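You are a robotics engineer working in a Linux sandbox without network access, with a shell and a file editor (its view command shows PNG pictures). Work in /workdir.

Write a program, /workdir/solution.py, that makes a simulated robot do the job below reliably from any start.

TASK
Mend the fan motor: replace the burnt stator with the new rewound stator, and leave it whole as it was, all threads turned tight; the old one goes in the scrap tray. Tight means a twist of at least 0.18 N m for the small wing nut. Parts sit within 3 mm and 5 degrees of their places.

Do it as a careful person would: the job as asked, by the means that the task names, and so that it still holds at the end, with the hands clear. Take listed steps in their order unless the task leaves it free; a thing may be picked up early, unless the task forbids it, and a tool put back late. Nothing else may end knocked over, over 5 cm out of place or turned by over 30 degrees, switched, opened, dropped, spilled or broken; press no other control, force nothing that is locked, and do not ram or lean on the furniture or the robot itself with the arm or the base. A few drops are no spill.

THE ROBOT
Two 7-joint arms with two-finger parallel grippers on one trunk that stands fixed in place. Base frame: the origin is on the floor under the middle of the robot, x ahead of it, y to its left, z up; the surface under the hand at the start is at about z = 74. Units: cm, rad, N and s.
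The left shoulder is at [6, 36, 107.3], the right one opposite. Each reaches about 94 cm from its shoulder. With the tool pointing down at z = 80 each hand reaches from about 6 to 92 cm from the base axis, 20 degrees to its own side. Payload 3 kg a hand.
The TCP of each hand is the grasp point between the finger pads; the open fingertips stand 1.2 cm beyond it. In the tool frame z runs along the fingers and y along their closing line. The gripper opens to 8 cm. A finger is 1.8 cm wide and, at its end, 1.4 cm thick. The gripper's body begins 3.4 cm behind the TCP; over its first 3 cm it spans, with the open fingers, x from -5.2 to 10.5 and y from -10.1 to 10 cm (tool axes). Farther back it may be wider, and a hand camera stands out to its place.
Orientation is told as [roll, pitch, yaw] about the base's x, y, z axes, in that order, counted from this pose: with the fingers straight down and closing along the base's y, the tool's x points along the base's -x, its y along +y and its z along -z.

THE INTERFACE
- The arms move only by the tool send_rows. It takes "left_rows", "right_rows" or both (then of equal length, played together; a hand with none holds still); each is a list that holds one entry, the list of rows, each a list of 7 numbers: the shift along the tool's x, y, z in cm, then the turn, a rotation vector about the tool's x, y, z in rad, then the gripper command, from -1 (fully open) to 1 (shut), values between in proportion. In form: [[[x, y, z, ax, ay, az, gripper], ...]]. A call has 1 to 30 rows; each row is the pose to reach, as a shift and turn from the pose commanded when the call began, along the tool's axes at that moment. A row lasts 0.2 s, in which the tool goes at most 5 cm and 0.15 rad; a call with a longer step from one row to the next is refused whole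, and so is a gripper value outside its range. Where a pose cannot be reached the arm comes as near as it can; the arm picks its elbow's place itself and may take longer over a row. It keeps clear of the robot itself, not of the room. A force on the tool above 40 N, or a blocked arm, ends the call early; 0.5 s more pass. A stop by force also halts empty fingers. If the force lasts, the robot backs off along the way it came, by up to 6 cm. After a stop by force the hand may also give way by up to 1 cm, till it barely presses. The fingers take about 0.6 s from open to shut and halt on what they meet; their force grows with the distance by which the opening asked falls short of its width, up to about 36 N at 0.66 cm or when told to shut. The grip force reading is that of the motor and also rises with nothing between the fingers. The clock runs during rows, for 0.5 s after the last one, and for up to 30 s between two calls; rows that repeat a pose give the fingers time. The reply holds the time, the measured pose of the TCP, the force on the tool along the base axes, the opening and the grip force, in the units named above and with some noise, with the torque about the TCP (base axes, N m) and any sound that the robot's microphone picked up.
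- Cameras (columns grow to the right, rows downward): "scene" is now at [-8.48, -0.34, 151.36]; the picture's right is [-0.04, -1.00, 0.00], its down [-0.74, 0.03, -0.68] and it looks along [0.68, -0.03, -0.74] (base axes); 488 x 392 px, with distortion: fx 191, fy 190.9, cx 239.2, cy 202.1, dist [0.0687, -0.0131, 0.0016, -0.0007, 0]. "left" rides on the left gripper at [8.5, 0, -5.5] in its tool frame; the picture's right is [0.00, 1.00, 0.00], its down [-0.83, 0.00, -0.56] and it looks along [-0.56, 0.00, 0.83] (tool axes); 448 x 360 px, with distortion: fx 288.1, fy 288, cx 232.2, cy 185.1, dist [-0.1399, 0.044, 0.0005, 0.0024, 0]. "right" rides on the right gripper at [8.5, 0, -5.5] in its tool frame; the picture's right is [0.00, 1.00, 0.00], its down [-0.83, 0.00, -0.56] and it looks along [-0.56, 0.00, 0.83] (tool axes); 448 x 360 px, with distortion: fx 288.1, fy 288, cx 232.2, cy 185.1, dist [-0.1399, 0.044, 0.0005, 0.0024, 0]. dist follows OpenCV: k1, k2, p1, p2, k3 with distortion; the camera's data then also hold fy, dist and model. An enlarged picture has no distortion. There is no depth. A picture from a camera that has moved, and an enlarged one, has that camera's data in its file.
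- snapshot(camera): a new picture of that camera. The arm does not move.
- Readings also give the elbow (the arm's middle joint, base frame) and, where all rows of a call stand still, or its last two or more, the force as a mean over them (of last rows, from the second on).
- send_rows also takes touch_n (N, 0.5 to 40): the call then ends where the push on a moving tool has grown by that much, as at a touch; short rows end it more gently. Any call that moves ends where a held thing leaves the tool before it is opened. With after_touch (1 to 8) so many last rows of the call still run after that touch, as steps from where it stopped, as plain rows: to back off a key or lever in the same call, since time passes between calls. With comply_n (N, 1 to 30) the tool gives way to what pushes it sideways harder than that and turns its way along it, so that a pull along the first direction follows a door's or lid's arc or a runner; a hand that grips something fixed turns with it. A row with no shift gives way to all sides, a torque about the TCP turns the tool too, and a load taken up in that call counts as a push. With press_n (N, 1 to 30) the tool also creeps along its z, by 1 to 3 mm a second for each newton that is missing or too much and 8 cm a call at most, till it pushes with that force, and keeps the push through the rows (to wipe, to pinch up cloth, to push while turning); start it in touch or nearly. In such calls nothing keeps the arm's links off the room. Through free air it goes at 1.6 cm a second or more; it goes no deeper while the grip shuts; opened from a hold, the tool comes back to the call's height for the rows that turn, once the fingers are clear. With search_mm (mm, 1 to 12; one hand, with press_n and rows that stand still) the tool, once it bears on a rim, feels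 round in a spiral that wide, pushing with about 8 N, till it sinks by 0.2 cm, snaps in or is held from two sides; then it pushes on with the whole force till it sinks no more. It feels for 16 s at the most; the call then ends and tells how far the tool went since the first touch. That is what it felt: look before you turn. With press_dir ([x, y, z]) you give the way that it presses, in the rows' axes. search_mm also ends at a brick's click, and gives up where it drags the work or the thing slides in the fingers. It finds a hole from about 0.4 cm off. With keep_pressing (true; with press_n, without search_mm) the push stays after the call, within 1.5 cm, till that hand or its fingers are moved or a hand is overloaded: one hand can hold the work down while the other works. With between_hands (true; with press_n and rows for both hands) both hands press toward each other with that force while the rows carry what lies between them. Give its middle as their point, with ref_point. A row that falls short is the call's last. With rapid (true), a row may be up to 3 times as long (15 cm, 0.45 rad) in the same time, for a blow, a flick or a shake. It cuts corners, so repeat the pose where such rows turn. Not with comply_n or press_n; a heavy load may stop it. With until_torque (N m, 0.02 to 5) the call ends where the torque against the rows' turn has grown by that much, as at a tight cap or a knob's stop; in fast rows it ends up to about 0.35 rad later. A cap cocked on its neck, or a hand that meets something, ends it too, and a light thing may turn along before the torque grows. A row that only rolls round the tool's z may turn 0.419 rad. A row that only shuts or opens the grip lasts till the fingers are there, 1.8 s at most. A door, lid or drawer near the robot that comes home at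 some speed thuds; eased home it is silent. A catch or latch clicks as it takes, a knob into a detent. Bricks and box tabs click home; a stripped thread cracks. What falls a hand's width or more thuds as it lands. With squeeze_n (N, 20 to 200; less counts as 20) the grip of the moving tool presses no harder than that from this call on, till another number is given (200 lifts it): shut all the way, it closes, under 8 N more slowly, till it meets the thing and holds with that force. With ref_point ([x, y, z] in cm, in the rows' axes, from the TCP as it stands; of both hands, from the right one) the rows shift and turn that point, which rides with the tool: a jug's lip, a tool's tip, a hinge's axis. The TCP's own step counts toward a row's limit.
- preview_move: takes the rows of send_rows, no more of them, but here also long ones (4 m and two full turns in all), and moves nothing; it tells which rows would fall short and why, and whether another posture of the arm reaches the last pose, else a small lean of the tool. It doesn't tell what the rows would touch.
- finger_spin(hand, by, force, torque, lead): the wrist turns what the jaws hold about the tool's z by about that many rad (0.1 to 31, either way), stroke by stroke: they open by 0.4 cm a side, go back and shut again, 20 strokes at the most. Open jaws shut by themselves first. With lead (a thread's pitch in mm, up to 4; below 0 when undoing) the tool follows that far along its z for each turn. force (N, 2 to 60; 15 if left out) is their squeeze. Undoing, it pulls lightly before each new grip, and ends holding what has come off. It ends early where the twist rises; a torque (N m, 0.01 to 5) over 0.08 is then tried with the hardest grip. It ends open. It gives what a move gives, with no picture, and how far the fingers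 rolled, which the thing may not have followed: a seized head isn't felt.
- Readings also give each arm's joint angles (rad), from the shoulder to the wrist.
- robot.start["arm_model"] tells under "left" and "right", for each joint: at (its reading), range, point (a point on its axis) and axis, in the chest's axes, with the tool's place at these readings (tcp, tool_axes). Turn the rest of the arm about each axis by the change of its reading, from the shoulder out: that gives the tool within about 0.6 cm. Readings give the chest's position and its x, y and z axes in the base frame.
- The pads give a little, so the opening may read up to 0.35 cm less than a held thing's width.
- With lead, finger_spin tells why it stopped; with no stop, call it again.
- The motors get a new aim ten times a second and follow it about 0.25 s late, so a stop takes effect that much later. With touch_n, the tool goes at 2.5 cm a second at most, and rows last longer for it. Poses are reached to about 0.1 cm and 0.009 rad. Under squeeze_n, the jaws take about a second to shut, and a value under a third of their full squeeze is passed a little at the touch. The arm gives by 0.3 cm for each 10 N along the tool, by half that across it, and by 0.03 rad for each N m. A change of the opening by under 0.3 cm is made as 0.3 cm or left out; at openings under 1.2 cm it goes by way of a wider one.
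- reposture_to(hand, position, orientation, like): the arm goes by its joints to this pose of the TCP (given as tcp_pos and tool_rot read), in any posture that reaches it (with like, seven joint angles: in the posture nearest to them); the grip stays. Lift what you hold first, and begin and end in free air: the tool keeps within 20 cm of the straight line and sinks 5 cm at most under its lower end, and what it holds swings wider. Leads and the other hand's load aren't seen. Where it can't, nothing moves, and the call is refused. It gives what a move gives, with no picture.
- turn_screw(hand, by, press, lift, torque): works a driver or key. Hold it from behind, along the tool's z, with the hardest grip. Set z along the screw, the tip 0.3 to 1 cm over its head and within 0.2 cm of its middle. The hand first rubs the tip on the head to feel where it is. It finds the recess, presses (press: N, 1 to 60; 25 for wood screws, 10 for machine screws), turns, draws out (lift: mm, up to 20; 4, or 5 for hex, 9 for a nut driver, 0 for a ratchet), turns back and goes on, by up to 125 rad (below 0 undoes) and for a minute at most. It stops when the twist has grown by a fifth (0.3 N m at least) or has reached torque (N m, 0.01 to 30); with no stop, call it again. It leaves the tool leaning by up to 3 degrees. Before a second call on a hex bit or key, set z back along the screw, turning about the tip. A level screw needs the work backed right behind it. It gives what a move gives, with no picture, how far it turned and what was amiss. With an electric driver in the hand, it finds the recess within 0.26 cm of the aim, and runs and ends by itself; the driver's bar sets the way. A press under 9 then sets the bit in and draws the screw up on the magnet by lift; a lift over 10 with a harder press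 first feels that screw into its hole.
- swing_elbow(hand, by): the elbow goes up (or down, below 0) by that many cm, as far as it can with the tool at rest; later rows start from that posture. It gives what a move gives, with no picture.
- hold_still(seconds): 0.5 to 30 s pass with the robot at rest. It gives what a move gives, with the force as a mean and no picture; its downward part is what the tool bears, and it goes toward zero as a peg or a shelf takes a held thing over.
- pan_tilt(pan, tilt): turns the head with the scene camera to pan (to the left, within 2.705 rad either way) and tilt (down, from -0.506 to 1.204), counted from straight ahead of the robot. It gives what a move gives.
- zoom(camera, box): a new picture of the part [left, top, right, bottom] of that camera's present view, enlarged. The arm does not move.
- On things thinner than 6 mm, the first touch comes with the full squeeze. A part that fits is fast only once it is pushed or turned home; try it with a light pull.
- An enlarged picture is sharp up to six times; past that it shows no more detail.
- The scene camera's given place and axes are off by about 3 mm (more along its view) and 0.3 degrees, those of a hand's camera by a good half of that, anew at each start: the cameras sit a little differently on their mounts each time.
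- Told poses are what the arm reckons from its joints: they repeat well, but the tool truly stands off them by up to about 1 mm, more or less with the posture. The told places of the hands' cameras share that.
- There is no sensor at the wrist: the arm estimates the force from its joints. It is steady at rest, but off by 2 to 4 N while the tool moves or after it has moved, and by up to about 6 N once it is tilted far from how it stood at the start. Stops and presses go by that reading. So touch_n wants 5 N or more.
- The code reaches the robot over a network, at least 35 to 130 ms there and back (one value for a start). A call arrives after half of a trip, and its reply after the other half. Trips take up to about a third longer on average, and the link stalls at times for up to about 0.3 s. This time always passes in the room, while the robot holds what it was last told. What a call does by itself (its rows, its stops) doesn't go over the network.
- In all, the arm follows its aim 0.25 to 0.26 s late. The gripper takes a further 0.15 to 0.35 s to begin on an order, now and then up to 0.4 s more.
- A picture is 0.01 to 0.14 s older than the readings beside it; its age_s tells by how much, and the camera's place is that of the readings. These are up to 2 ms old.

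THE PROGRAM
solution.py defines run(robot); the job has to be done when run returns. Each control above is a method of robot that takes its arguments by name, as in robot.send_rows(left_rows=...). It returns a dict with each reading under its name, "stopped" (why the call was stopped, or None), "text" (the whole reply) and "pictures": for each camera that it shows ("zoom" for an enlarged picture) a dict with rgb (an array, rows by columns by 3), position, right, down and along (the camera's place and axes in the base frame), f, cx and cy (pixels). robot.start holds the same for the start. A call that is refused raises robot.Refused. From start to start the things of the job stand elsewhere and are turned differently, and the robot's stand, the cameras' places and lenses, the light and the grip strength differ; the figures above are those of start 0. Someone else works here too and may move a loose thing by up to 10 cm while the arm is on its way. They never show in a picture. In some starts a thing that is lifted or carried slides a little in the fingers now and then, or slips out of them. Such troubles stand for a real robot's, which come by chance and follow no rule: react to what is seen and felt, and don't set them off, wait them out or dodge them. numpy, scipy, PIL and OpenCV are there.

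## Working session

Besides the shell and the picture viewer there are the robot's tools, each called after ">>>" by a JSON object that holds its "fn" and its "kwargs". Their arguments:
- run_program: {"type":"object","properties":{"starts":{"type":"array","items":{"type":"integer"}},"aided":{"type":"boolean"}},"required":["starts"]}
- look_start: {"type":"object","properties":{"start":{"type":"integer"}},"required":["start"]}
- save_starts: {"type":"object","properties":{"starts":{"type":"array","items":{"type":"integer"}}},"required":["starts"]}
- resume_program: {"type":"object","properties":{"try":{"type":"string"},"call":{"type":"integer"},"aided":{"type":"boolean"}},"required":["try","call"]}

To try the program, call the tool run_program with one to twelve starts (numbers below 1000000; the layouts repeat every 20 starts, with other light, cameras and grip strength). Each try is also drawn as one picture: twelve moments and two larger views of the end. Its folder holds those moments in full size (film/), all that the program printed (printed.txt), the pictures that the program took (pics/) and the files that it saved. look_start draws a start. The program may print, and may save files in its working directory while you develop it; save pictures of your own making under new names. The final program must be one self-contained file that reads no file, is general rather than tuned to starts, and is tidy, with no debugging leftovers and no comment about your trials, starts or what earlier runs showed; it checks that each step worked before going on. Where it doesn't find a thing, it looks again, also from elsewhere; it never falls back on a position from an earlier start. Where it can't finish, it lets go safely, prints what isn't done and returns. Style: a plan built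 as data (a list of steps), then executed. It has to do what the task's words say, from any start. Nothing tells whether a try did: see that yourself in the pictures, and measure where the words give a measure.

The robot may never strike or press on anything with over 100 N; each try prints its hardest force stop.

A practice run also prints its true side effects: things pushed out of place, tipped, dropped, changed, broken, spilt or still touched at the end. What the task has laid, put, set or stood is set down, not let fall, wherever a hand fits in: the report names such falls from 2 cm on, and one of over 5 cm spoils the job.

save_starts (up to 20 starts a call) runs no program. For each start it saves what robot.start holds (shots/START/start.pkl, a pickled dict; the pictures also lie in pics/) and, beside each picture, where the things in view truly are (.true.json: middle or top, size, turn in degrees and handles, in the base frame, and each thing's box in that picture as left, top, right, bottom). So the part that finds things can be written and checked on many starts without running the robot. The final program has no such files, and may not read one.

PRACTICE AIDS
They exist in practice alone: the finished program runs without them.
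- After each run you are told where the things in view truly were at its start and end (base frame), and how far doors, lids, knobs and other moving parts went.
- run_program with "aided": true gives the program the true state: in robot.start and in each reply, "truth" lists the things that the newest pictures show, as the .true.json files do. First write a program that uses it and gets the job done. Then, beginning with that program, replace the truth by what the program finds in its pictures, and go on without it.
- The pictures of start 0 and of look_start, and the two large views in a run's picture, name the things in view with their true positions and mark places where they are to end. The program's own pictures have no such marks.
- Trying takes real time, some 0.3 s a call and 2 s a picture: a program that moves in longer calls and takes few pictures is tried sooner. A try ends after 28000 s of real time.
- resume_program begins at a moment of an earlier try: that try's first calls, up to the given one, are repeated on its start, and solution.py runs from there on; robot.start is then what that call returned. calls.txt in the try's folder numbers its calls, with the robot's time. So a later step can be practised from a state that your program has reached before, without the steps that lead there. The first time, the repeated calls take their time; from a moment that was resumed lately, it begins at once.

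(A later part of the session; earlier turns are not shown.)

```bash
cd /workdir && cat src/a_core.py
```

```text
"""Mend the fan motor: strip it, swap the burnt stator for the rewound one, and build it up again.

Lengths are in cm and angles in rad. Poses are in the robot's base frame unless said otherwise.
"""
from dataclasses import dataclass
from itertools import product

import cv2
import numpy as np
from scipy.spatial.transform import Rotation

DEG = np.pi / 180
FINGERS_DOWN = np.diag([-1.0, 1.0, -1.0])


class Trouble(Exception):
    """A step did not work out and may be tried again."""


# ---------------------------------------------------------------- geometry

def vec(*values):
    return np.array(values, float)


def up(height):
    return vec(0, 0, height)


def level(point):
    return point * vec(1, 1, 0)


def toward(angle):
    return vec(np.cos(angle), np.sin(angle), 0)


def wrap(angle, middle=0.0, period=2 * np.pi):
    """The angle, shifted by whole periods to lie nearest to middle."""
    return (angle - middle + period / 2) % period + middle - period / 2


def spin(rotvec):
    return Rotation.from_rotvec(rotvec).as_matrix()


def rotvec(matrix):
    return Rotation.from_matrix(matrix).as_rotvec()


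def norm(vector):
    return np.linalg.norm(vector, axis=-1)


def first(option):
    return option[0]


class Pose:
    def __init__(self, p=(0, 0, 0), R=np.eye(3)):
        self.p, self.R = vec(*p), R

    def __matmul__(self, other):
        if isinstance(other, Pose):
            return Pose(self @ other.p, self.R @ other.R)
        return other @ self.R.T + self.p

    def inv(self):
        return Pose(-self.R.T @ self.p, self.R.T)

    def moved(self, shift):
        return Pose(self.p + shift, self.R)

    def turned(self, angle, pivot=None):
        """Turned about the vertical through the pivot."""
        pivot = self.p if pivot is None else pivot
        return Pose(pivot + spin(up(angle)) @ (self.p - pivot), spin(up(angle)) @ self.R)

    def blend(self, other, share):
        return Pose(self.p + share * (other.p - self.p), spin(share * rotvec(other.R @ self.R.T)) @ self.R)

    def gap(self, other):
        return norm(other.p - self.p), norm(rotvec(other.R @ self.R.T))

    @property
    def yaw(self):
        return np.arctan2(-self.R[0, 1], self.R[1, 1])

    @property
    def tilt(self):
        return np.arccos(np.clip(self.R[2, 2], -1, 1))


def upright(p, yaw=0.0):
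    return Pose(p, spin(up(yaw)))


def hand_pose(p, yaw=0.0, lean=0.0):
    """A tool pose with a level closing line. A lean above 0 brings the camera over the fingertips."""
    return Pose(p, spin(up(yaw)) @ FINGERS_DOWN @ spin((0, lean, 0)))


def box_points(low, high, spacing=0.5):
    """Points on the faces of a box."""
    axes = [np.linspace(a, b, int(abs(b - a) / spacing) + 2) for a, b in zip(low, high)]
    points = np.stack(np.meshgrid(*axes), -1).reshape(-1, 3)
    return points[(np.isclose(points, low) | np.isclose(points, high)).any(1)]


# ---------------------------------------------------------------- the arms

HAND_BODY = np.vstack([
    box_points((-1.9, -10.1, -5.0), (1.9, 10.1, -3.4)),
    box_points((-2.4, -10.3, -7.5), (2.4, 10.3, -5.0)),
    box_points((-3.2, -10.4, -12.0), (3.2, 10.4, -7.5), 1.0),
    box_points((-5.2, -1.8, -8.2), (-2.0, 1.8, -4.5)),
    box_points((7.2, -1.8, -8.2), (10.5, 1.8, -4.8)),
    box_points((2.0, -1.0, -9.5), (7.2, 1.0, -6.5)),
    box_points((-4.4, -4.4, -24.0), (4.4, 4.4, -10.7), 1.0)])
GIVE = 0.045
TIP = 1.2


def hand_points(opening, reach=0.3):
    """The hand's surface in the tool frame, with the fingers up to that far beyond the TCP."""
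    finger = np.vstack([box_points((-0.9, 0, -0.6), (0.9, 1.4, reach)), box_points((-1.0, 0.3, -3.4), (1.0, 2.4, -1.2))])
    finger += (0, opening / 2, 0)
    return np.vstack([HAND_BODY, finger, finger * (1, -1, 1)])


def tip_depth(pose):
    """How far the lowest corner of a fingertip lies under the TCP."""
    return 0.9 * abs(pose.R[2, 0]) + TIP * abs(pose.R[2, 2])


class Link:
    """The robot, with its newest readings."""

    def __init__(self, robot):
        self.robot, self.readings = robot, robot.start

    def call(self, name, **arguments):
        try:
            reply = getattr(self.robot, name)(**arguments)
        except self.robot.Refused as refusal:
            raise Trouble(f'{name} was refused: {refusal}')
        if 'left_tcp_pos' in reply:
            self.readings = reply
        return reply


class Arm:
    def __init__(self, link, side):
        self.link, self.side = link, side
        self.sign = 1 if side == 'left' else -1
        self.shoulder = vec(6, 36 * self.sign, 107.3)
        self.home = hand_pose((40, 40 * self.sign, 104))
        self.opening = 8.0
        self.load, self.hold, self.load_width = None, None, 0.0

    def read(self, name):
        return self.link.readings[f'{self.side}_{name}']

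    @property
    def pose(self):
        return Pose(self.read('tcp_pos'), Rotation.from_euler('xyz', self.read('tool_rot')).as_matrix() @ FINGERS_DOWN)

    @property
    def width(self):
        return self.read('grip_width')

    @property
    def force(self):
        return vec(*self.read('wrist_force'))

    @property
    def twist(self):
        return self.read('ft_torque')[2]

    def yaw_of(self, pose):
        """The pose's yaw, counted the way round that the wrist can go."""
        return wrap(pose.yaw, -50 * DEG * self.sign)

    def route(self, start, goal, spacing=1.0, turn=5 * DEG):
        """Poses on the straight line from start to goal. The wrist keeps to its range, and is upright amid a long turn."""
        yaw, swing = self.yaw_of(start), self.yaw_of(goal) - self.yaw_of(start)
        old, new = (rotvec(pose.turned(-pose.yaw).R @ FINGERS_DOWN) for pose in (start, goal))
        haste = max(abs(swing) / (120 * DEG), 1)
        bent = abs(swing) + norm(new - old) + (haste - 1) * (norm(old) + norm(new))
        shares = np.linspace(0, 1, int(max(norm(goal.p - start.p) / spacing, bent / turn)) + 2)
        leans = [spin(old * max(1 - haste * s, 0) + new * max(1 - haste * (1 - s), 0)) for s in shares]
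        return [Pose(start.p + s * (goal.p - start.p), lean @ FINGERS_DOWN).turned(yaw + s * swing) for s, lean in zip(shares, leans)]

    def rows(self, poses):
        here, rows, turn = self.pose.inv(), [], np.zeros(3)
        for step in (here @ pose for pose in poses):
            short = rotvec(step.R)
            long = short * (1 - 2 * np.pi / max(norm(short), 1e-9))
            turn = short if norm(short - turn) <= norm(long - turn) else long
            rows.append([float(x) for x in (*step.p, *turn, 1 - self.opening / 4)])
        return {f'{self.side}_rows': [rows]}

    def reaches(self, goals):
        """Whether the arm can go through these poses, one after the other."""
        poses = [self.pose]
        for goal in goals:
            poses += self.route(poses[-1], goal, 40, 70 * DEG)[1:]
        return 'every row is in reach' in self.link.call('preview_move', **self.rows(poses[1:31]))['text']

    def send(self, poses, **options):
        """One call of send_rows. Tells whether it ended at the touch or twist that was asked for."""
        stop = self.link.call('send_rows', **self.rows(poses), **options)['stopped']
        if self.load and abs(self.width - self.load_width) > 0.45:
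            self.load_width = self.width
            raise Trouble(f'the {self.load.name} slipped in the fingers')
        if stop and not ('as was asked' in stop or 'search_mm' in options):
            raise Trouble(f'the {self.side} arm stopped: {stop[:100]}')
        return bool(stop)

    def follow(self, poses, step=4.0, turn=0.13, slack=1.2, **options):
        """Goes through the poses, in rows no longer than step. Tells whether a touch ended it."""
        rows, last = [], self.pose
        for pose in poses:
            far, bent = last.gap(pose)
            count = int(max(far / step, bent / turn)) + 1
            rows += [last.blend(pose, (k + 1) / count) for k in range(count)]
            last = pose
        while rows:
            count = next((k for k, row in enumerate(rows) if k == 30 or self.pose.gap(row)[1] > 2.5), len(rows))
            batch, rows = rows[:count], rows[count:]
            if self.send(batch, **options):
                return True
            far, bent = self.pose.gap(batch[-1])
            if far > slack or bent > slack * 3.5 * DEG:
                raise Trouble(f'the {self.side} arm fell short by {far:.1f} cm and {bent / DEG:.0f} degrees')
        return False

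    def go(self, pose, step=4.0, **options):
        return self.follow([pose], step, **options)

    def shift(self, by, step=2.0, **options):
        return self.go(self.pose.moved(by), step, **options)

    def settle(self, pose, within=0.04):
        """Works off what friction in the joints has left of a move."""
        for _ in range(4):
            far, bent = self.pose.gap(pose)
            if far < within and bent < 0.3 * DEG:
                return
            if self.go(pose, 1.0, touch_n=10):
                raise Trouble(f'the {self.side} hand met something')

    def ease(self):
        """Gives way till the hand no longer pushes or pulls."""
        if abs(self.force[2]) > 5:
            self.shift(up(self.force[2] * GIVE), 0.4, slack=2.5)

    def take(self, thing):
        self.load, self.hold, self.load_width = thing, thing.pose.inv() @ self.pose, self.width

    def set_fingers(self, opening):
        self.opening = opening
        self.send([self.pose])

    def press(self, newtons, rows=6, **options):
        """Pushes straight down with that force."""
        down = [float(x) for x in self.pose.R.T @ up(-1)]
        self.send([self.pose] * rows, press_n=newtons, press_dir=down, **options)
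```

```bash
cd /workdir && cat src/b_shapes.py src/c_vision.py
```

```text
# ---------------------------------------------------------------- the things

STUD_ANGLES = (0.0, 120 * DEG, 240 * DEG)
STUD_RADIUS = 8.0
STUD_TOP = 9.8
SHAFT_TOP = 11.7
CAN = 3.05
NUT_SEAT, NUT_FREE, PITCH, THREAD = 8.5, 9.1, 0.1, 6.0
LEAN = 45 * DEG


class Spread:
    """How far a thing may be from where it is expected: sideways, in height, in tilt and in yaw."""

    def __init__(self, aside, height, tilt, yaw):
        self.aside, self.height, self.tilt, self.yaw = aside, height, tilt * DEG, yaw * DEG


ROUGH, RESTING, FLAT = Spread(2.5, 2.0, 4, 15), Spread(1.0, 0.3, 3, 12), Spread(3.0, 0.1, 0.3, 90)
HELD, SLID, SWUNG, SLIDING = Spread(0.6, 0.7, 8, 8), Spread(1.0, 2.4, 8, 8), Spread(1.2, 1.2, 35, 25), Spread(0.4, 2.0, 3, 0)
CREPT, SHIFTED, SPUN = Spread(2.0, 0.2, 1, 15), Spread(2.0, 0.2, 1, 0), Spread(1.1, 0.7, 1, 90)
SHAFT = Spread(0.8, 0.4, 0.5, 0)


@dataclass
class Shape:
    """The room a kind of thing takes, how it is held, and where it goes in the motor."""
    columns: list             # upright cylinders: x, y, radius, top
    grip: tuple = None        # the TCP's place on it
    grip_width: float = 0.0
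    opening: float = 0.0      # of the fingers as they come down
    grip_yaws: tuple = None   # None where any will do
    lean: float = 0.0         # of the hand
    seat: float = 0.0         # its height in the motor
    entry: float = 0.0        # the height at which it comes free
    rests: tuple = (0,)       # tilts in degrees at which it may lie
    waist: tuple = None       # where it is taken when the usual grip will not do


def studs(radius, top):
    return [(*(STUD_RADIUS * toward(angle))[:2], radius, top) for angle in STUD_ANGLES]


SHAPES = {
    'housing': Shape([(0, 0, 9.0, 5.2), (0, 0, 6.9, 6.6), (0, 9.6, 1.6, 1.2), (0, -9.6, 1.6, 1.2), *studs(0.3, STUD_TOP)]),
    'stator': Shape([(0, 0, 5.2, 3.5), (0, 0, 0.75, SHAFT_TOP)], (0, 0, 10.2), 1.5, 4.0, seat=3.0, entry=6.8, rests=(0, 18)),
    'bearing': Shape([(0, 0, 1.75, 1.1)], (0, 0, 1.58), 3.4, 5.2, lean=LEAN, seat=7.2, entry=14.7,
                     rests=(0, 90), waist=(0, 0, 0.55)),
    'ring': Shape([(0, 0, 1.5, 0.7)], (0, 0, 1.58), 2.9, 4.8, lean=LEAN, seat=8.3, entry=14.7,
                  rests=(0, 90), waist=(0, 0, 0.35)),
    'cover': Shape([(0, 0, 7.2, 3.5), (0, 0, 2.3, 5.0), *studs(1.0, 3.3)], (0, 0, 4.95), 4.55, 6.5, lean=LEAN, seat=5.2, entry=11.2),
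    'capacitor': Shape([(0, 0, 1.2, 1.3), (CAN, 0, 1.45, 5.2)], (CAN, 0, 3.4), 2.7, 4.6, (0.0,), seat=10.2, entry=14.7,
                       rests=(0, 90, -90, 180), waist=(CAN, 0, 3.8)),
    'nut': Shape([(0, 0, 1.7, 1.8)], (0, 0, 2.0), 3.3, 4.6, (90 * DEG, -90 * DEG), seat=NUT_SEAT, entry=STUD_TOP,
                 rests=(0, 92, 118, 180), waist=(0, 0, 1.2)),
    'tray': Shape([(0, 0, 8, 0.4), *[(x, y, 2.0, 3.0) for x in np.arange(-6, 7, 2) for y in np.arange(-6.5, 7, 1.85) if max(abs(x), abs(y)) > 5.9]]),
    'leaflet': Shape([(x + 1.5, y, 1.5, min(2 * x + 1.5, 26.5)) for x in np.arange(0, 18, 1.5) for y in range(-20, 21, 2)]),
    'block': Shape([(0, 0, 7.8, 2.6)]),
    'lump': Shape([(0, 0, 3.5, 2.6)]),
}


class Thing:
    def __init__(self, name, kind, pose, mounted=False):
        self.name, self.kind, self.shape = name, kind, SHAPES[kind]
        self.pose, self.spread, self.mounted = pose, ROUGH, mounted

    def underside(self):
        """Points all over the thing's footprint, in its own frame."""
        turn = np.array([toward(a) for a in np.arange(0, 2 * np.pi, 0.15)])
        return np.vstack([(x, y, 0) + r * turn for x, y, radius, _ in self.shape.columns for r in np.arange(radius, 0, -0.6)])


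class Terrain:
    """The heights of everything on the bench, each thing grown sideways by its margin."""
    CELL, LOW, CELLS = 0.2, vec(-10, -100), (650, 1000)

    def __init__(self, margins, table):
        self.height = np.full(self.CELLS, table, np.float32)
        columns = [(thing.pose @ vec(x, y, top), radius + margin) for thing, margin in margins.items() for x, y, radius, top in thing.shape.columns]
        for top, radius in sorted(columns, key=lambda column: column[0][2]):
            row, column = np.round((top[:2] - self.LOW) / self.CELL).astype(int)
            cv2.circle(self.height, (int(column), int(row)), round(radius / self.CELL), float(max(top[2], table)), -1)

    def under(self, points):
        cells = np.clip(np.round((points[..., :2] - self.LOW) / self.CELL).astype(int), 0, np.array(self.CELLS) - 1)
        return self.height[cells[..., 0], cells[..., 1]]

    def overlap(self, points):
        """How far the points would have to rise to be above it all."""
        return float((self.under(points) - points[..., 2]).max())


# ---------------------------------------------------------------- outlines

def circle(radius, height, side=0, at=(0, 0), count=48):
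    """Samples of an edge: point, direction, and the brighter side (1 the left or inner, -1 the other, 0 either)."""
    turns = np.arange(count) * 2 * np.pi / count
    return np.array([(*(vec(*at, height) + radius * toward(a)), *toward(a + np.pi / 2), side) for a in turns])


def lines(corners, spacing, side=0):
    samples = []
    for a, b in zip(np.array(corners, float), np.array(corners[1:], float)):
        count = max(round(norm(b - a) / spacing), 1)
        samples += [(*(a + (b - a) * (k + 0.5) / count), *((b - a) / norm(b - a)), side) for k in range(count)]
    return np.array(samples)


def turned(edges, angle):
    turn = spin(up(angle)).T
    return np.hstack([edges[:, :3] @ turn, edges[:, 3:6] @ turn, edges[:, 6:]])


class Outline:
    """What a thing shows: fixed edges, the flanks of rods, and solids that hide what lies behind them.

    Rods and solids are upright cylinders (x, y, radius, bottom, top). Detail is in pixels per cm.
    The outline repeats after a turn by the period; a fit counts from the least score on.
    """

    def __init__(self, detail, least, edges, solids=(), rods=(), period=0.0):
        self.detail, self.least, self.edges, self.rods, self.period = detail, least, np.vstack(edges), rods, period
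        self.solids = np.array([*solids, *rods], float).reshape(-1, 5)
        self.middle = self.edges[:, :3].mean(0)
        self.extent = norm(self.edges[:, :3] - self.middle).max()
        rims = [circle(radius, z, at=(x, y), count=16) for x, y, radius, low, high in self.solids for z in (*np.arange(low, high, 1.0), high)]
        self.points = np.vstack([np.zeros((1, 7)), self.edges, *rims])[:, :3]
        x, y, radius, bottom, top = self.solids.T
        self.bulk = np.average([x, y, (bottom + top) / 2], 1, radius ** 2 * (top - bottom)) if len(x) else self.middle

    def seen_from(self, eye):
        edges = [self.edges]
        for x, y, radius, bottom, top in self.rods:
            sight = level(eye - vec(x, y, 0))
            for way in (-1, 1) if norm(sight) > 1.5 * radius else ():
                foot = vec(x, y, 0) + radius * toward(np.arctan2(sight[1], sight[0]) + way * np.arccos(radius / norm(sight)))
                edges.append(lines([foot + up(bottom), foot + up(top)], (top - bottom) / 14))
        return np.vstack(edges)


def hidden(points, eye, solids):
    """Which of the points lie behind one of the solids."""
    ray, start = (eye - points)[:, None], points[:, None, :2] - solids[:, :2]
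    rise = np.where(abs(ray[..., 2]) < 1e-6, 1e-6, ray[..., 2])
    ends = np.clip([(solids[:, k] + skin - points[:, 2:]) / rise for k, skin in ((3, 0.03), (4, -0.03))], 0, 1)
    low, high = ends.min(0), ends.max(0)
    nearest = np.clip(-(start * ray[..., :2]).sum(-1) / ((ray[..., :2] ** 2).sum(-1) + 1e-9), low, high)
    return ((high > low) & (norm(start + nearest[..., None] * ray[..., :2]) < solids[:, 2] - 0.025)).any(1)


def finger_solids(width):
    parts = [(-0.3, 0.72, 0.72, -1, 1.1), (0.3, 0.72, 0.72, -1, 1.1), (0, 1.3, 1.1, -2.2, -0.6), (0, 2.0, 1.3, -5, -2)]
    return np.array([(x, way * (y + width / 2), *rest) for x, y, *rest in parts for way in (-1, 1)])


WING = [(0.7, 0.19), (1.01, 0.29), (1.66, 0.94), (1.675, 1.46), (1.525, 1.71), (1.05, 1.725), (0.54, 0.86)]
LUG = [(7.05, 1.16), (8.4, 0.9), (8.9, 0.39)]
PAD = [(0.9, 4.91, 0.7), (0.9, 4.91, -0.55), (0.9, 4.79, -0.55), (0.9, 3.88, -1.49)]
STUDS = [(*(STUD_RADIUS * toward(angle))[:2], 0.29, 5.4, STUD_TOP - 0.15) for angle in STUD_ANGLES]
RIM = [(7.99 * x - 0.9 * dx, 8.46 * y - 0.9 * dy, 2.6) for x, y, dx, dy in
       ((1, -1, 0, -1), (1, 1, 0, 1), (1, 1, 1, 0), (-1, 1, -1, 0), (-1, 1, 0, 1), (-1, -1, 0, -1), (-1, -1, -1, 0), (1, -1, 1, 0))]
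EAR = np.vstack([lines([(x, y, 3.2) for x, y in LUG + [(x, -y) for x, y in LUG[::-1]]], 0.25), circle(0.375, 3.2, 0, (STUD_RADIUS, 0), 12)])

OUTLINES = {
    'housing': Outline(7, 0.45, [circle(8.98, 5.2, count=64), circle(5.36, 5.8, -1, count=64), *[circle(0.19, 9.74, 0, stud[:2], 8) for stud in STUDS]],
                       [(0, 0, 8.9, 1, 5.15)], STUDS, 120 * DEG),
    'stator': Outline(8, 0.42, [circle(0.481, 11.68, -1, count=32), circle(0.747, 11.55, count=32),
                          *[circle(0.35, 2.85, -1, 1.927 * toward(a * DEG)[:2], 14) for a in range(30, 360, 60)]],
                      [(0, 0, 5.1, 1.5, 2.8), (0, 0, 0.9, 2.8, 4.2)], [(0, 0, 0.746, 4.3, 11.53)], 60 * DEG),
    'shaft': Outline(20, 0.4, [circle(0.481, 11.68, -1), circle(0.747, 11.55)]),
    'bearing': Outline(18, 0.42, [circle(1.507, 0.79, -1), circle(1.066, 0.83, 1), circle(0.818, 0.67, count=24), circle(1.752, 0.92)], [(0, 0, 1.7, 0, 0.65)]),
    'ring': Outline(18, 0.5, [circle(1.494, 0.68, count=64), circle(0.777, 0.7)], [(0, 0, 1.48, 0, 0.65)]),
    'cover': Outline(8, 0.42, [circle(4.605, 3.04, 1, count=64), circle(5.19, 3.035, -1, count=64), circle(7.1, 2.53), circle(0.835, 4.93, -1, count=24),
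                         *[turned(EAR, angle) for angle in STUD_ANGLES]],
                     [(0, 0, 7.0, 0, 2.4), (0, 0, 2.25, 2.4, 4.85), *[(*stud[:2], 0.85, 2.7, 3.1) for stud in STUDS]], period=120 * DEG),
    'capacitor': Outline(14, 0.46, [circle(1.237, 1.21, count=32), circle(0.756, 1.4, count=24), circle(1.232, 0.07, count=32),
                              circle(1.355, 1.48, 1, (CAN, 0)), circle(1.31, 5.14, 0, (CAN, 0)), circle(1.36, 0.03, 0, (CAN, 0), 32)],
                         rods=[(0, 0, 1.227, 0.1, 1.2), (CAN, 0, 1.352, 0.05, 5.1)], period=360 * DEG),
    'nut': Outline(22, 0.38, [circle(0.648, 0.755, count=32), circle(0.341, 0.755, count=20), circle(0.685, 0.015, count=24),
                        *[lines([(way * x, y, z) for x, z in WING], 0.12) for way in (-1, 1) for y in (-0.143, 0.143)]],
                   [(0, 0, 0.66, 0.05, 0.72), *[(way * x, 0, 0.14, np.interp(x, (0.7, 1, 1.6), (0.25, 0.35, 1.0)), min(1.7 * x - 0.2, 1.67))
                                                for way in (-1, 1) for x in np.arange(0.7, 1.6, 0.11)]], period=180 * DEG),
    'stud': Outline(30, 0.38, [circle(0.199, 1.29, count=24), circle(0.397, 0, -1, count=24)], rods=[(0, 0, 0.299, 0.05, 1.15)]),
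    'tray': Outline(4, 0.65, [lines(RIM + RIM[:1], 0.5)], period=180 * DEG),
    'leaflet': Outline(2, 0.6, [lines([(0, -21, 0), (0, 21, 0), (13.5, 21, 26.5), (13.5, -21, 26.5), (0, -21, 0)], 0.8, -1)], period=360 * DEG),
    'fingers': Outline(20, 0.6, [lines([(x, way * y, z) for x, y, z in PAD], 0.06, way) for way in (-1, 1)]),
}


# ---------------------------------------------------------------- pictures

def camera_pose(picture):
    return Pose(picture['position'], np.array([picture['right'], picture['down'], picture['along']]).T)


class View:
    """A picture without distortion, with its camera and with the solids that may stand in the way."""

    def __init__(self, picture, screens=()):
        self.pose = camera_pose(picture)
        self.f, self.centre = picture['f'], vec(picture['cx'], picture['cy'])
        self.rgb = cv2.GaussianBlur(picture['rgb'].astype(np.float32), (0, 0), 0.8)
        self.size, self.screens = vec(*self.rgb.shape[1::-1]), screens

    def project(self, points):
        local = self.pose.inv() @ points
        return self.centre + self.f * local[..., :2] / np.maximum(local[..., 2:], 0.1)

    def ground(self, pixels, height):
        """The points at that height which these pixels show."""
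        rays = np.insert((pixels - self.centre) / self.f, 2, 1.0, axis=-1) @ self.pose.R.T
        return self.pose.p + rays * (height - self.pose.p[2]) / np.minimum(rays[..., 2:], -0.01)

    def shows(self, point):
        return (abs(self.project(point) - self.size / 2) < self.size / 2).all()

    def scale(self, point):
        return self.f / (self.pose.inv() @ point)[2]

    def edges(self, outline, pose):
        """The outline's visible samples: their points, pixels, normals in the picture, and brighter sides."""
        edges = outline.seen_from(pose.inv() @ self.pose.p)
        points = pose @ edges[:, :3]
        pixels = self.project(points)
        along = self.project(points + 0.01 * edges[:, 3:6] @ pose.R.T) - pixels
        seen = (pixels > 3).all(1) & (pixels < self.size - 4).all(1)
        for place, solids in [(pose, outline.solids), *self.screens]:
            seen[seen] = ~hidden(place.inv() @ points[seen], place.inv() @ self.pose.p, solids)
        normals = along[:, ::-1] * (1, -1) / (norm(along)[:, None] + 1e-9)
        return points[seen], pixels[seen], normals[seen], edges[seen, 6]

    def share_seen(self, outline, pose):
        """How much of the side that the thing turns to the camera is in the picture and not behind something."""
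        eye = pose.inv() @ self.pose.p
        return len(self.edges(outline, pose)[0]) / (~hidden(outline.seen_from(eye)[:, :3], eye, outline.solids)).sum()

    def edge_offsets(self, pixels, normals, sides, reach):
        """How far along each normal the likeliest edge lies, and how clear it is."""
        steps = np.arange(-2 * np.ceil(reach) - 2, 2 * np.ceil(reach) + 3) / 2
        profile = 0
        for aside in (-1.5, 0, 1.5):
            track = (pixels + aside * normals[:, ::-1] * (-1, 1))[:, None] + steps[:, None] * normals[:, None]
            profile = profile + cv2.remap(self.rgb, track.astype(np.float32), None, cv2.INTER_LINEAR, borderMode=cv2.BORDER_REPLICATE)
        slope = (profile[:, 2:] - profile[:, :-2]) / (profile.mean((1, 2), keepdims=True) + 45)
        slope = np.sqrt((slope ** 2).mean(2)) * (slope.mean(2) * sides[:, None] >= 0)
        before, middle, after, steps = slope[:, :-2], slope[:, 1:-1], slope[:, 2:], steps[2:-2]
        clear = (middle >= np.maximum(before, after)) * middle / (middle + 0.03)
        peak = np.arange(len(pixels)), np.argmax(clear * np.exp(-0.5 * (steps / reach) ** 2), 1)
        rest = (after - before)[peak] / np.maximum((2 * middle - before - after)[peak], 1e-6)
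        return steps[peak[1]] + np.clip(rest, -1, 1) / 4, clear[peak]


class Matcher:
    """Rates poses of an outline by how well its edges run along those of a scaled-down view."""

    def __init__(self, view, outline, point, reach, coarse=1.0):
        self.view, self.outline = view, outline
        self.zoom = min(outline.detail / coarse / view.scale(point), 1.0)
        self.step = 2.5 / (self.zoom * view.scale(point) * outline.extent)
        self.reach = int(reach * view.scale(point) * self.zoom) + 2
        small = np.log(cv2.resize(view.rgb, None, fx=self.zoom, fy=self.zoom, interpolation=cv2.INTER_AREA) + 12)
        dx, dy = (cv2.Sobel(small, -1, *order) / 8 for order in ((1, 0), (0, 1)))
        power = (dx ** 2 + dy ** 2).mean(2) + 0.02 ** 2
        field = [dx.mean(2) / np.sqrt(power), dy.mean(2) / np.sqrt(power), (dx ** 2 - dy ** 2).mean(2) / power, 2 * (dx * dy).mean(2) / power]
        self.field = np.pad(np.stack(field, -1), [(self.reach + 1,) * 2] * 2 + [(0, 0)])

    def slide(self, pose, reach=None):
        """The best score within reach (in pixels) of the pose, and the pose shifted level to where it is found."""
        reach = self.reach if reach is None else min(reach, self.reach)
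        points, pixels, normals, sides = self.view.edges(self.outline, pose)
        if len(points) < 20:
            return 0.0, pose
        (x, y), half = normals.T, 1 - abs(sides) / 2
        weights = np.stack([sides * x / 2, sides * y / 2, half * (x * x - y * y), half * 2 * x * y], 1).astype(np.float32)
        u, v = np.round((pixels + 0.5) * self.zoom - 0.5).astype(int).T + self.reach + 1 - reach
        windows = np.lib.stride_tricks.sliding_window_view(self.field, (2 * reach + 1,) * 2, (0, 1))
        scores = np.tensordot(weights, windows[v, u], 2) / (len(points) + 15)
        shift = vec(*np.unravel_index(scores.argmax(), scores.shape)[::-1]) - reach
        middle = points.mean(0)
        return float(scores.max()), pose.moved(self.view.ground(self.view.project(middle) + shift / self.zoom, middle[2]) - middle)


COARSE = 1.6


def nudged(pose, change, pivot):
    turn = spin(change[3:])
    return Pose(pivot + change[:3] + turn @ (pose.p - pivot), turn @ pose.R)


def steps_over(limit, step):
    return np.arange(-(limit // step), limit // step + 1) * step


def variants(matcher, pose, height=0.0, tilt=0.0, yaw=0.0):
    """Poses that show in the same part of the view, and differ from this one by up to that much."""
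    outline, eye, step = matcher.outline, matcher.view.pose.p, matcher.step
    pivot, slender = pose @ outline.middle, max(np.ptp(outline.edges[:, 2]) / outline.extent, 1)
    tilts = steps_over(tilt, 2 * step / slender)
    return [nudged(pose, vec(*(eye - pivot) * share, *(vec(x, y, 0) + turn * pose.R[:, 2])), pivot)
            for share in steps_over(height / abs(eye - pivot)[2], 0.8 * step)
            for turn in steps_over(min(yaw, outline.period / 2), step) for x in tilts for y in tilts]


def leaders(fits, outline, count):
    """The best of the scored poses, without those that lie close to a better one."""
    poses = []
    for _, pose in sorted(fits, key=first, reverse=True):
        if len(poses) < count and all(norm(pose @ outline.points - other @ outline.points).mean() > 4 / outline.detail for other in poses):
            poses.append(pose)
    return poses


def rough_fit(matcher, pose, spread, step):
    """Betters a pose that was found with coarser steps, in tilt, in yaw and in height."""
    for limits in ((0, spread.tilt, 0), (0, 0, min(spread.yaw, step + spread.tilt / 2)), (spread.height / 2, 0, 0)):
        _, pose = max((matcher.slide(variant, 6) for variant in variants(matcher, pose, *limits)), key=first)
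    return pose


def fine_fit(view, outline, pose, guess, spread):
    """Draws the outline onto the nearest edges of the view, held to the guess as far as the spread says."""
    doubt = vec(spread.aside, spread.aside, spread.height, spread.tilt, spread.tilt, max(spread.yaw, 0.01)) / 2
    for share in (2.5, 1.8, 1.2, 0.8, 0.6, 0.6):
        pivot = pose @ outline.middle
        points, pixels, normals, sides = view.edges(outline, pose)
        if len(points) < 20:
            break
        reach = max(share * view.scale(pivot) / outline.detail, 1.5)
        offsets, clear = view.edge_offsets(pixels, normals, sides, reach)
        pull = np.insert(normals, 2, -(normals * (pixels - view.centre)).sum(1) / view.f, axis=1) @ view.pose.R.T
        pull *= view.f / (view.pose.inv() @ points)[:, 2:]
        slopes = np.hstack([pull, np.cross(points - pivot, pull)])
        weight = clear * 25 / len(points) / max(0.012 * view.scale(pivot), 0.4) ** 2
        away, change = vec(*(pivot - guess @ outline.middle), *rotvec(pose.R @ guess.R.T)), np.zeros(6)
        for _ in range(5):
            trust = weight / (1 + ((offsets - slopes @ change) * 3 / reach) ** 2)
            change = np.linalg.solve(slopes.T * trust @ slopes + np.diag(doubt ** -2), slopes.T * trust @ offsets - away / doubt ** 2)
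        pose = nudged(pose, change, pivot)
    return pose


def locate(view, outline, guess, spread):
    """The pose near the guess that fits the view best, and its score between 0 and 1."""
    coarse, fine = (Matcher(view, outline, guess @ outline.middle, spread.aside, k) for k in (COARSE, 1))
    fits = [coarse.slide(pose) for pose in variants(coarse, guess, spread.height, 0, spread.yaw)]
    poses = [rough_fit(fine, pose, spread, coarse.step) for pose in leaders(fits, outline, 4)]
    return max((fine.slide(fine_fit(view, outline, pose, guess, spread), 0) for pose in [guess, *poses]), key=first)


def scan(view, outline, point, reach, tilts):
    """The best fit of a thing that rests on the point's level, at one of the tilts and in any yaw."""
    matcher, starts, fits = Matcher(view, outline, point, reach, COARSE), [], []
    for tilt in tilts:
        turns = [spin(up(yaw)) @ spin((tilt * DEG, 0, 0)) for yaw in np.arange(0, 2 * np.pi if tilt else outline.period + 1e-3, matcher.step)]
        height = point[2] - (outline.points @ turns[0][2]).min() + turns[0][2] @ outline.bulk
        middle = view.ground(view.project(point), height)
        starts += leaders([matcher.slide(Pose(middle - turn @ outline.bulk, turn)) for turn in turns], outline, 3)
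    near = Spread(0.1 * outline.extent, min(0.1 * outline.extent, 0.5), 14 if outline.extent < 9 else 1, 6)
    for start in starts:
        score, pose = locate(view, outline, start, near)
        unlikely = 0.06 * (pose.tilt > 150 * DEG)
        fits.append((score * min(view.share_seen(outline, pose) / 0.8, 1) - unlikely, pose))
    return max(fits, key=first)


def levelled(kind, pose):
    """Takes out a tilt that is too small to be told from such a thing's outline."""
    if kind in ('stator', 'cover') or pose.tilt > 6 * DEG:
        return pose
    middle = OUTLINES[kind].middle
    return upright(pose @ middle, pose.yaw) @ Pose(-middle)


GRID = 0.4
AREA = np.stack(np.meshgrid(np.arange(10, 110, GRID), np.arange(-75, 75, GRID), [0], indexing='ij'), -1)[:, :, 0]


def bare_mat(view, cells):
    """Which cells of a level grid are in the picture, and which of them show the mat's green."""
    pixels = view.project(cells)
    shown = ((pixels > 1) & (pixels < view.size - 2)).all(-1)
    blur = norm(cells[0, 1] - cells[0, 0]) / 3 * view.scale(view.ground(view.size / 2, cells[0, 0, 2]))
    colours = np.log(cv2.remap(cv2.GaussianBlur(view.rgb, (0, 0), blur), pixels.astype(np.float32), None, cv2.INTER_LINEAR) + 12)
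    green = colours[..., 1] - colours[..., 0]
    return shown, shown & (green > 0.55 * np.percentile(green[shown | ~shown.any()], 85))


def at_cells(grid, points):
    """The values of a grid over AREA at these points."""
    cells = np.clip(np.round((points - AREA[0, 0])[..., :2] / GRID).astype(int), 0, np.array(grid.shape) - 1)
    return grid[cells[..., 0], cells[..., 1]]


def stands_out(view, outline, pose, table, room):
    """From 0 to 1, how well the mat shows all round the thing and not through it. Bare metal mirrors some of it."""
    steps = np.linspace(-2, 2, 60) * outline.extent
    cells = view.ground(view.project(pose @ outline.bulk), table) + np.stack(np.meshgrid(steps, steps, [0]), -1)[:, :, 0]
    shown, mat = bare_mat(view, cells)
    shown &= at_cells(room, cells) > 0.5
    points, eye, mat = pose.inv() @ cells[shown], pose.inv() @ view.pose.p, mat[shown]
    within, near, far = (hidden(points, eye, outline.solids + vec(0, 0, 1, -1, 1) * by) for by in (0, 0.25, 0.8))
    return min(2.5 * (within & ~mat).sum() / (within.sum() + 1), (far & ~near & mat).sum() / ((far & ~near).sum() + 1))


def depth_within(mask):
    return cv2.distanceTransform(np.pad(mask, 1).astype(np.uint8), cv2.DIST_L2, 5)[1:-1, 1:-1] * GRID


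def bench_of(mat):
    """For each cell, how far it lies within the outline of the mat."""
    wide = cv2.morphologyEx(mat.astype(np.uint8), cv2.MORPH_OPEN, np.ones((15, 15)))
    contours = cv2.findContours(wide, cv2.RETR_EXTERNAL, cv2.CHAIN_APPROX_SIMPLE)[0]
    if not contours:
        raise Trouble('the bench is not seen')
    return depth_within(cv2.fillConvexPoly(0 * wide, cv2.convexHull(max(contours, key=cv2.contourArea)), 1))


def blobs(mask, thickness, spacing):
    """Points that cover the parts of the mask which are that thick, the thickest first."""
    depth, points = depth_within(mask), []
    while depth.max() >= thickness / 2:
        points.append(AREA[np.unravel_index(depth.argmax(), depth.shape)])
        depth[norm(AREA - points[-1]) < spacing + depth.max() / 2] = 0
    return points


class Camera:
    def __init__(self, link, name, arm=None):
        self.link, self.name, self.arm = link, name, arm
        self.lens = link.robot.start['pictures'][name]
        pose = camera_pose(self.lens)
        self.mount = self.carrier.inv() @ pose
        self.offset = pose.R.T @ (pose.p - self.carrier.p)

    @property
    def carrier(self):
        return self.arm.pose if self.arm else Pose()

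    def look(self, points, others=()):
        """An enlarged picture that just holds the points."""
        lens = self.lens
        size, focal = vec(*lens['rgb'].shape[1::-1]), vec(lens['f'], lens.get('fy', lens['f']))
        local = (self.carrier @ self.mount).inv() @ points
        rays = np.clip(local[:, :2] / np.maximum(local[:, 2:], 0.5), -0.65 * size / focal, 0.65 * size / focal)
        bent = cv2.projectPoints(np.insert(rays, 2, 1, axis=1), np.zeros(3), np.zeros(3), np.eye(3), vec(*lens.get('dist', [0] * 5)))[0]
        pixels = np.clip(bent[:, 0] * focal + (lens['cx'], lens['cy']), 0, size)
        half = size / 2 * np.clip((np.ptp(pixels, axis=0) / size).max(), 1 / 6, 1)
        middle = np.clip((pixels.min(0) + pixels.max(0)) / 2, half, size - half)
        box = [float(x) for x in (*(middle - half), *(middle + half))]
        screens = [(thing.pose, OUTLINES[thing.kind].solids) for thing in others if thing.kind in OUTLINES]
        if self.arm:
            screens.append((self.arm.pose, finger_solids(self.arm.width)))
        view = View(self.link.call('zoom', camera=self.name, box=box)['pictures']['zoom'], screens)
        view.pose.p = self.carrier.p + view.pose.R @ self.offset
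        return view

    def frame(self, outline, pose, spread, others):
        corners = box_points((-1, -1, -1), (1, 1, 1), 9) * (vec(spread.aside, spread.aside, spread.height) * 0.7 + 0.2)
        return self.look(np.vstack([pose @ outline.edges[::3, :3] + corner for corner in corners]), others)

    def calibrate(self):
        """Learns where the camera truly sits, from the look of its own open fingers."""
        outline, spread = OUTLINES['fingers'], Spread(0.7, 0.7, 0.01, 0)
        view = self.frame(outline, self.arm.pose, spread, ())
        view.screens = ()
        score, pose = locate(view, outline, self.arm.pose, spread)
        if score < outline.least:
            raise Trouble(f'the {self.name} camera does not see its fingers')
        self.offset = view.pose.R.T @ (view.pose.p - pose.p)

    def fit(self, kind, guess, spread, others):
        """The score and the pose of such a thing near the guess."""
        outline = OUTLINES[kind]
        view = self.frame(outline, guess, spread, others)
        if kind == 'stator':
            spread = Spread(spread.aside, spread.height, spread.tilt / DEG, 30)
        score, pose = locate(view, outline, guess, spread)
        if kind == 'stator':
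            pose = pose @ upright(up(0), -(guess.inv() @ pose).yaw)
        return score, levelled(kind, pose)

    def measure(self, kind, guess, spread, others):
        """The pose of such a thing near the guess, or None."""
        score, pose = self.fit(kind, guess, spread, others)
        return pose if score > OUTLINES[kind].least else None

    def spot(self, kind, point, reach, tilts, room, others):
        """The score and the pose of such a thing that rests near the point."""
        outline = OUTLINES[kind]
        span = outline.extent + reach
        view = self.look(point + box_points((-span, -span, 0), (span, span, outline.points[:, 2].max()), 99), others)
        score, pose = scan(view, outline, point, reach, tilts)
        if outline.extent < 4.5:
            score -= np.interp(stands_out(view, outline, pose, point[2], room), (0.55, 0.8), (0.15, 0))
        return score, levelled(kind, pose)
```

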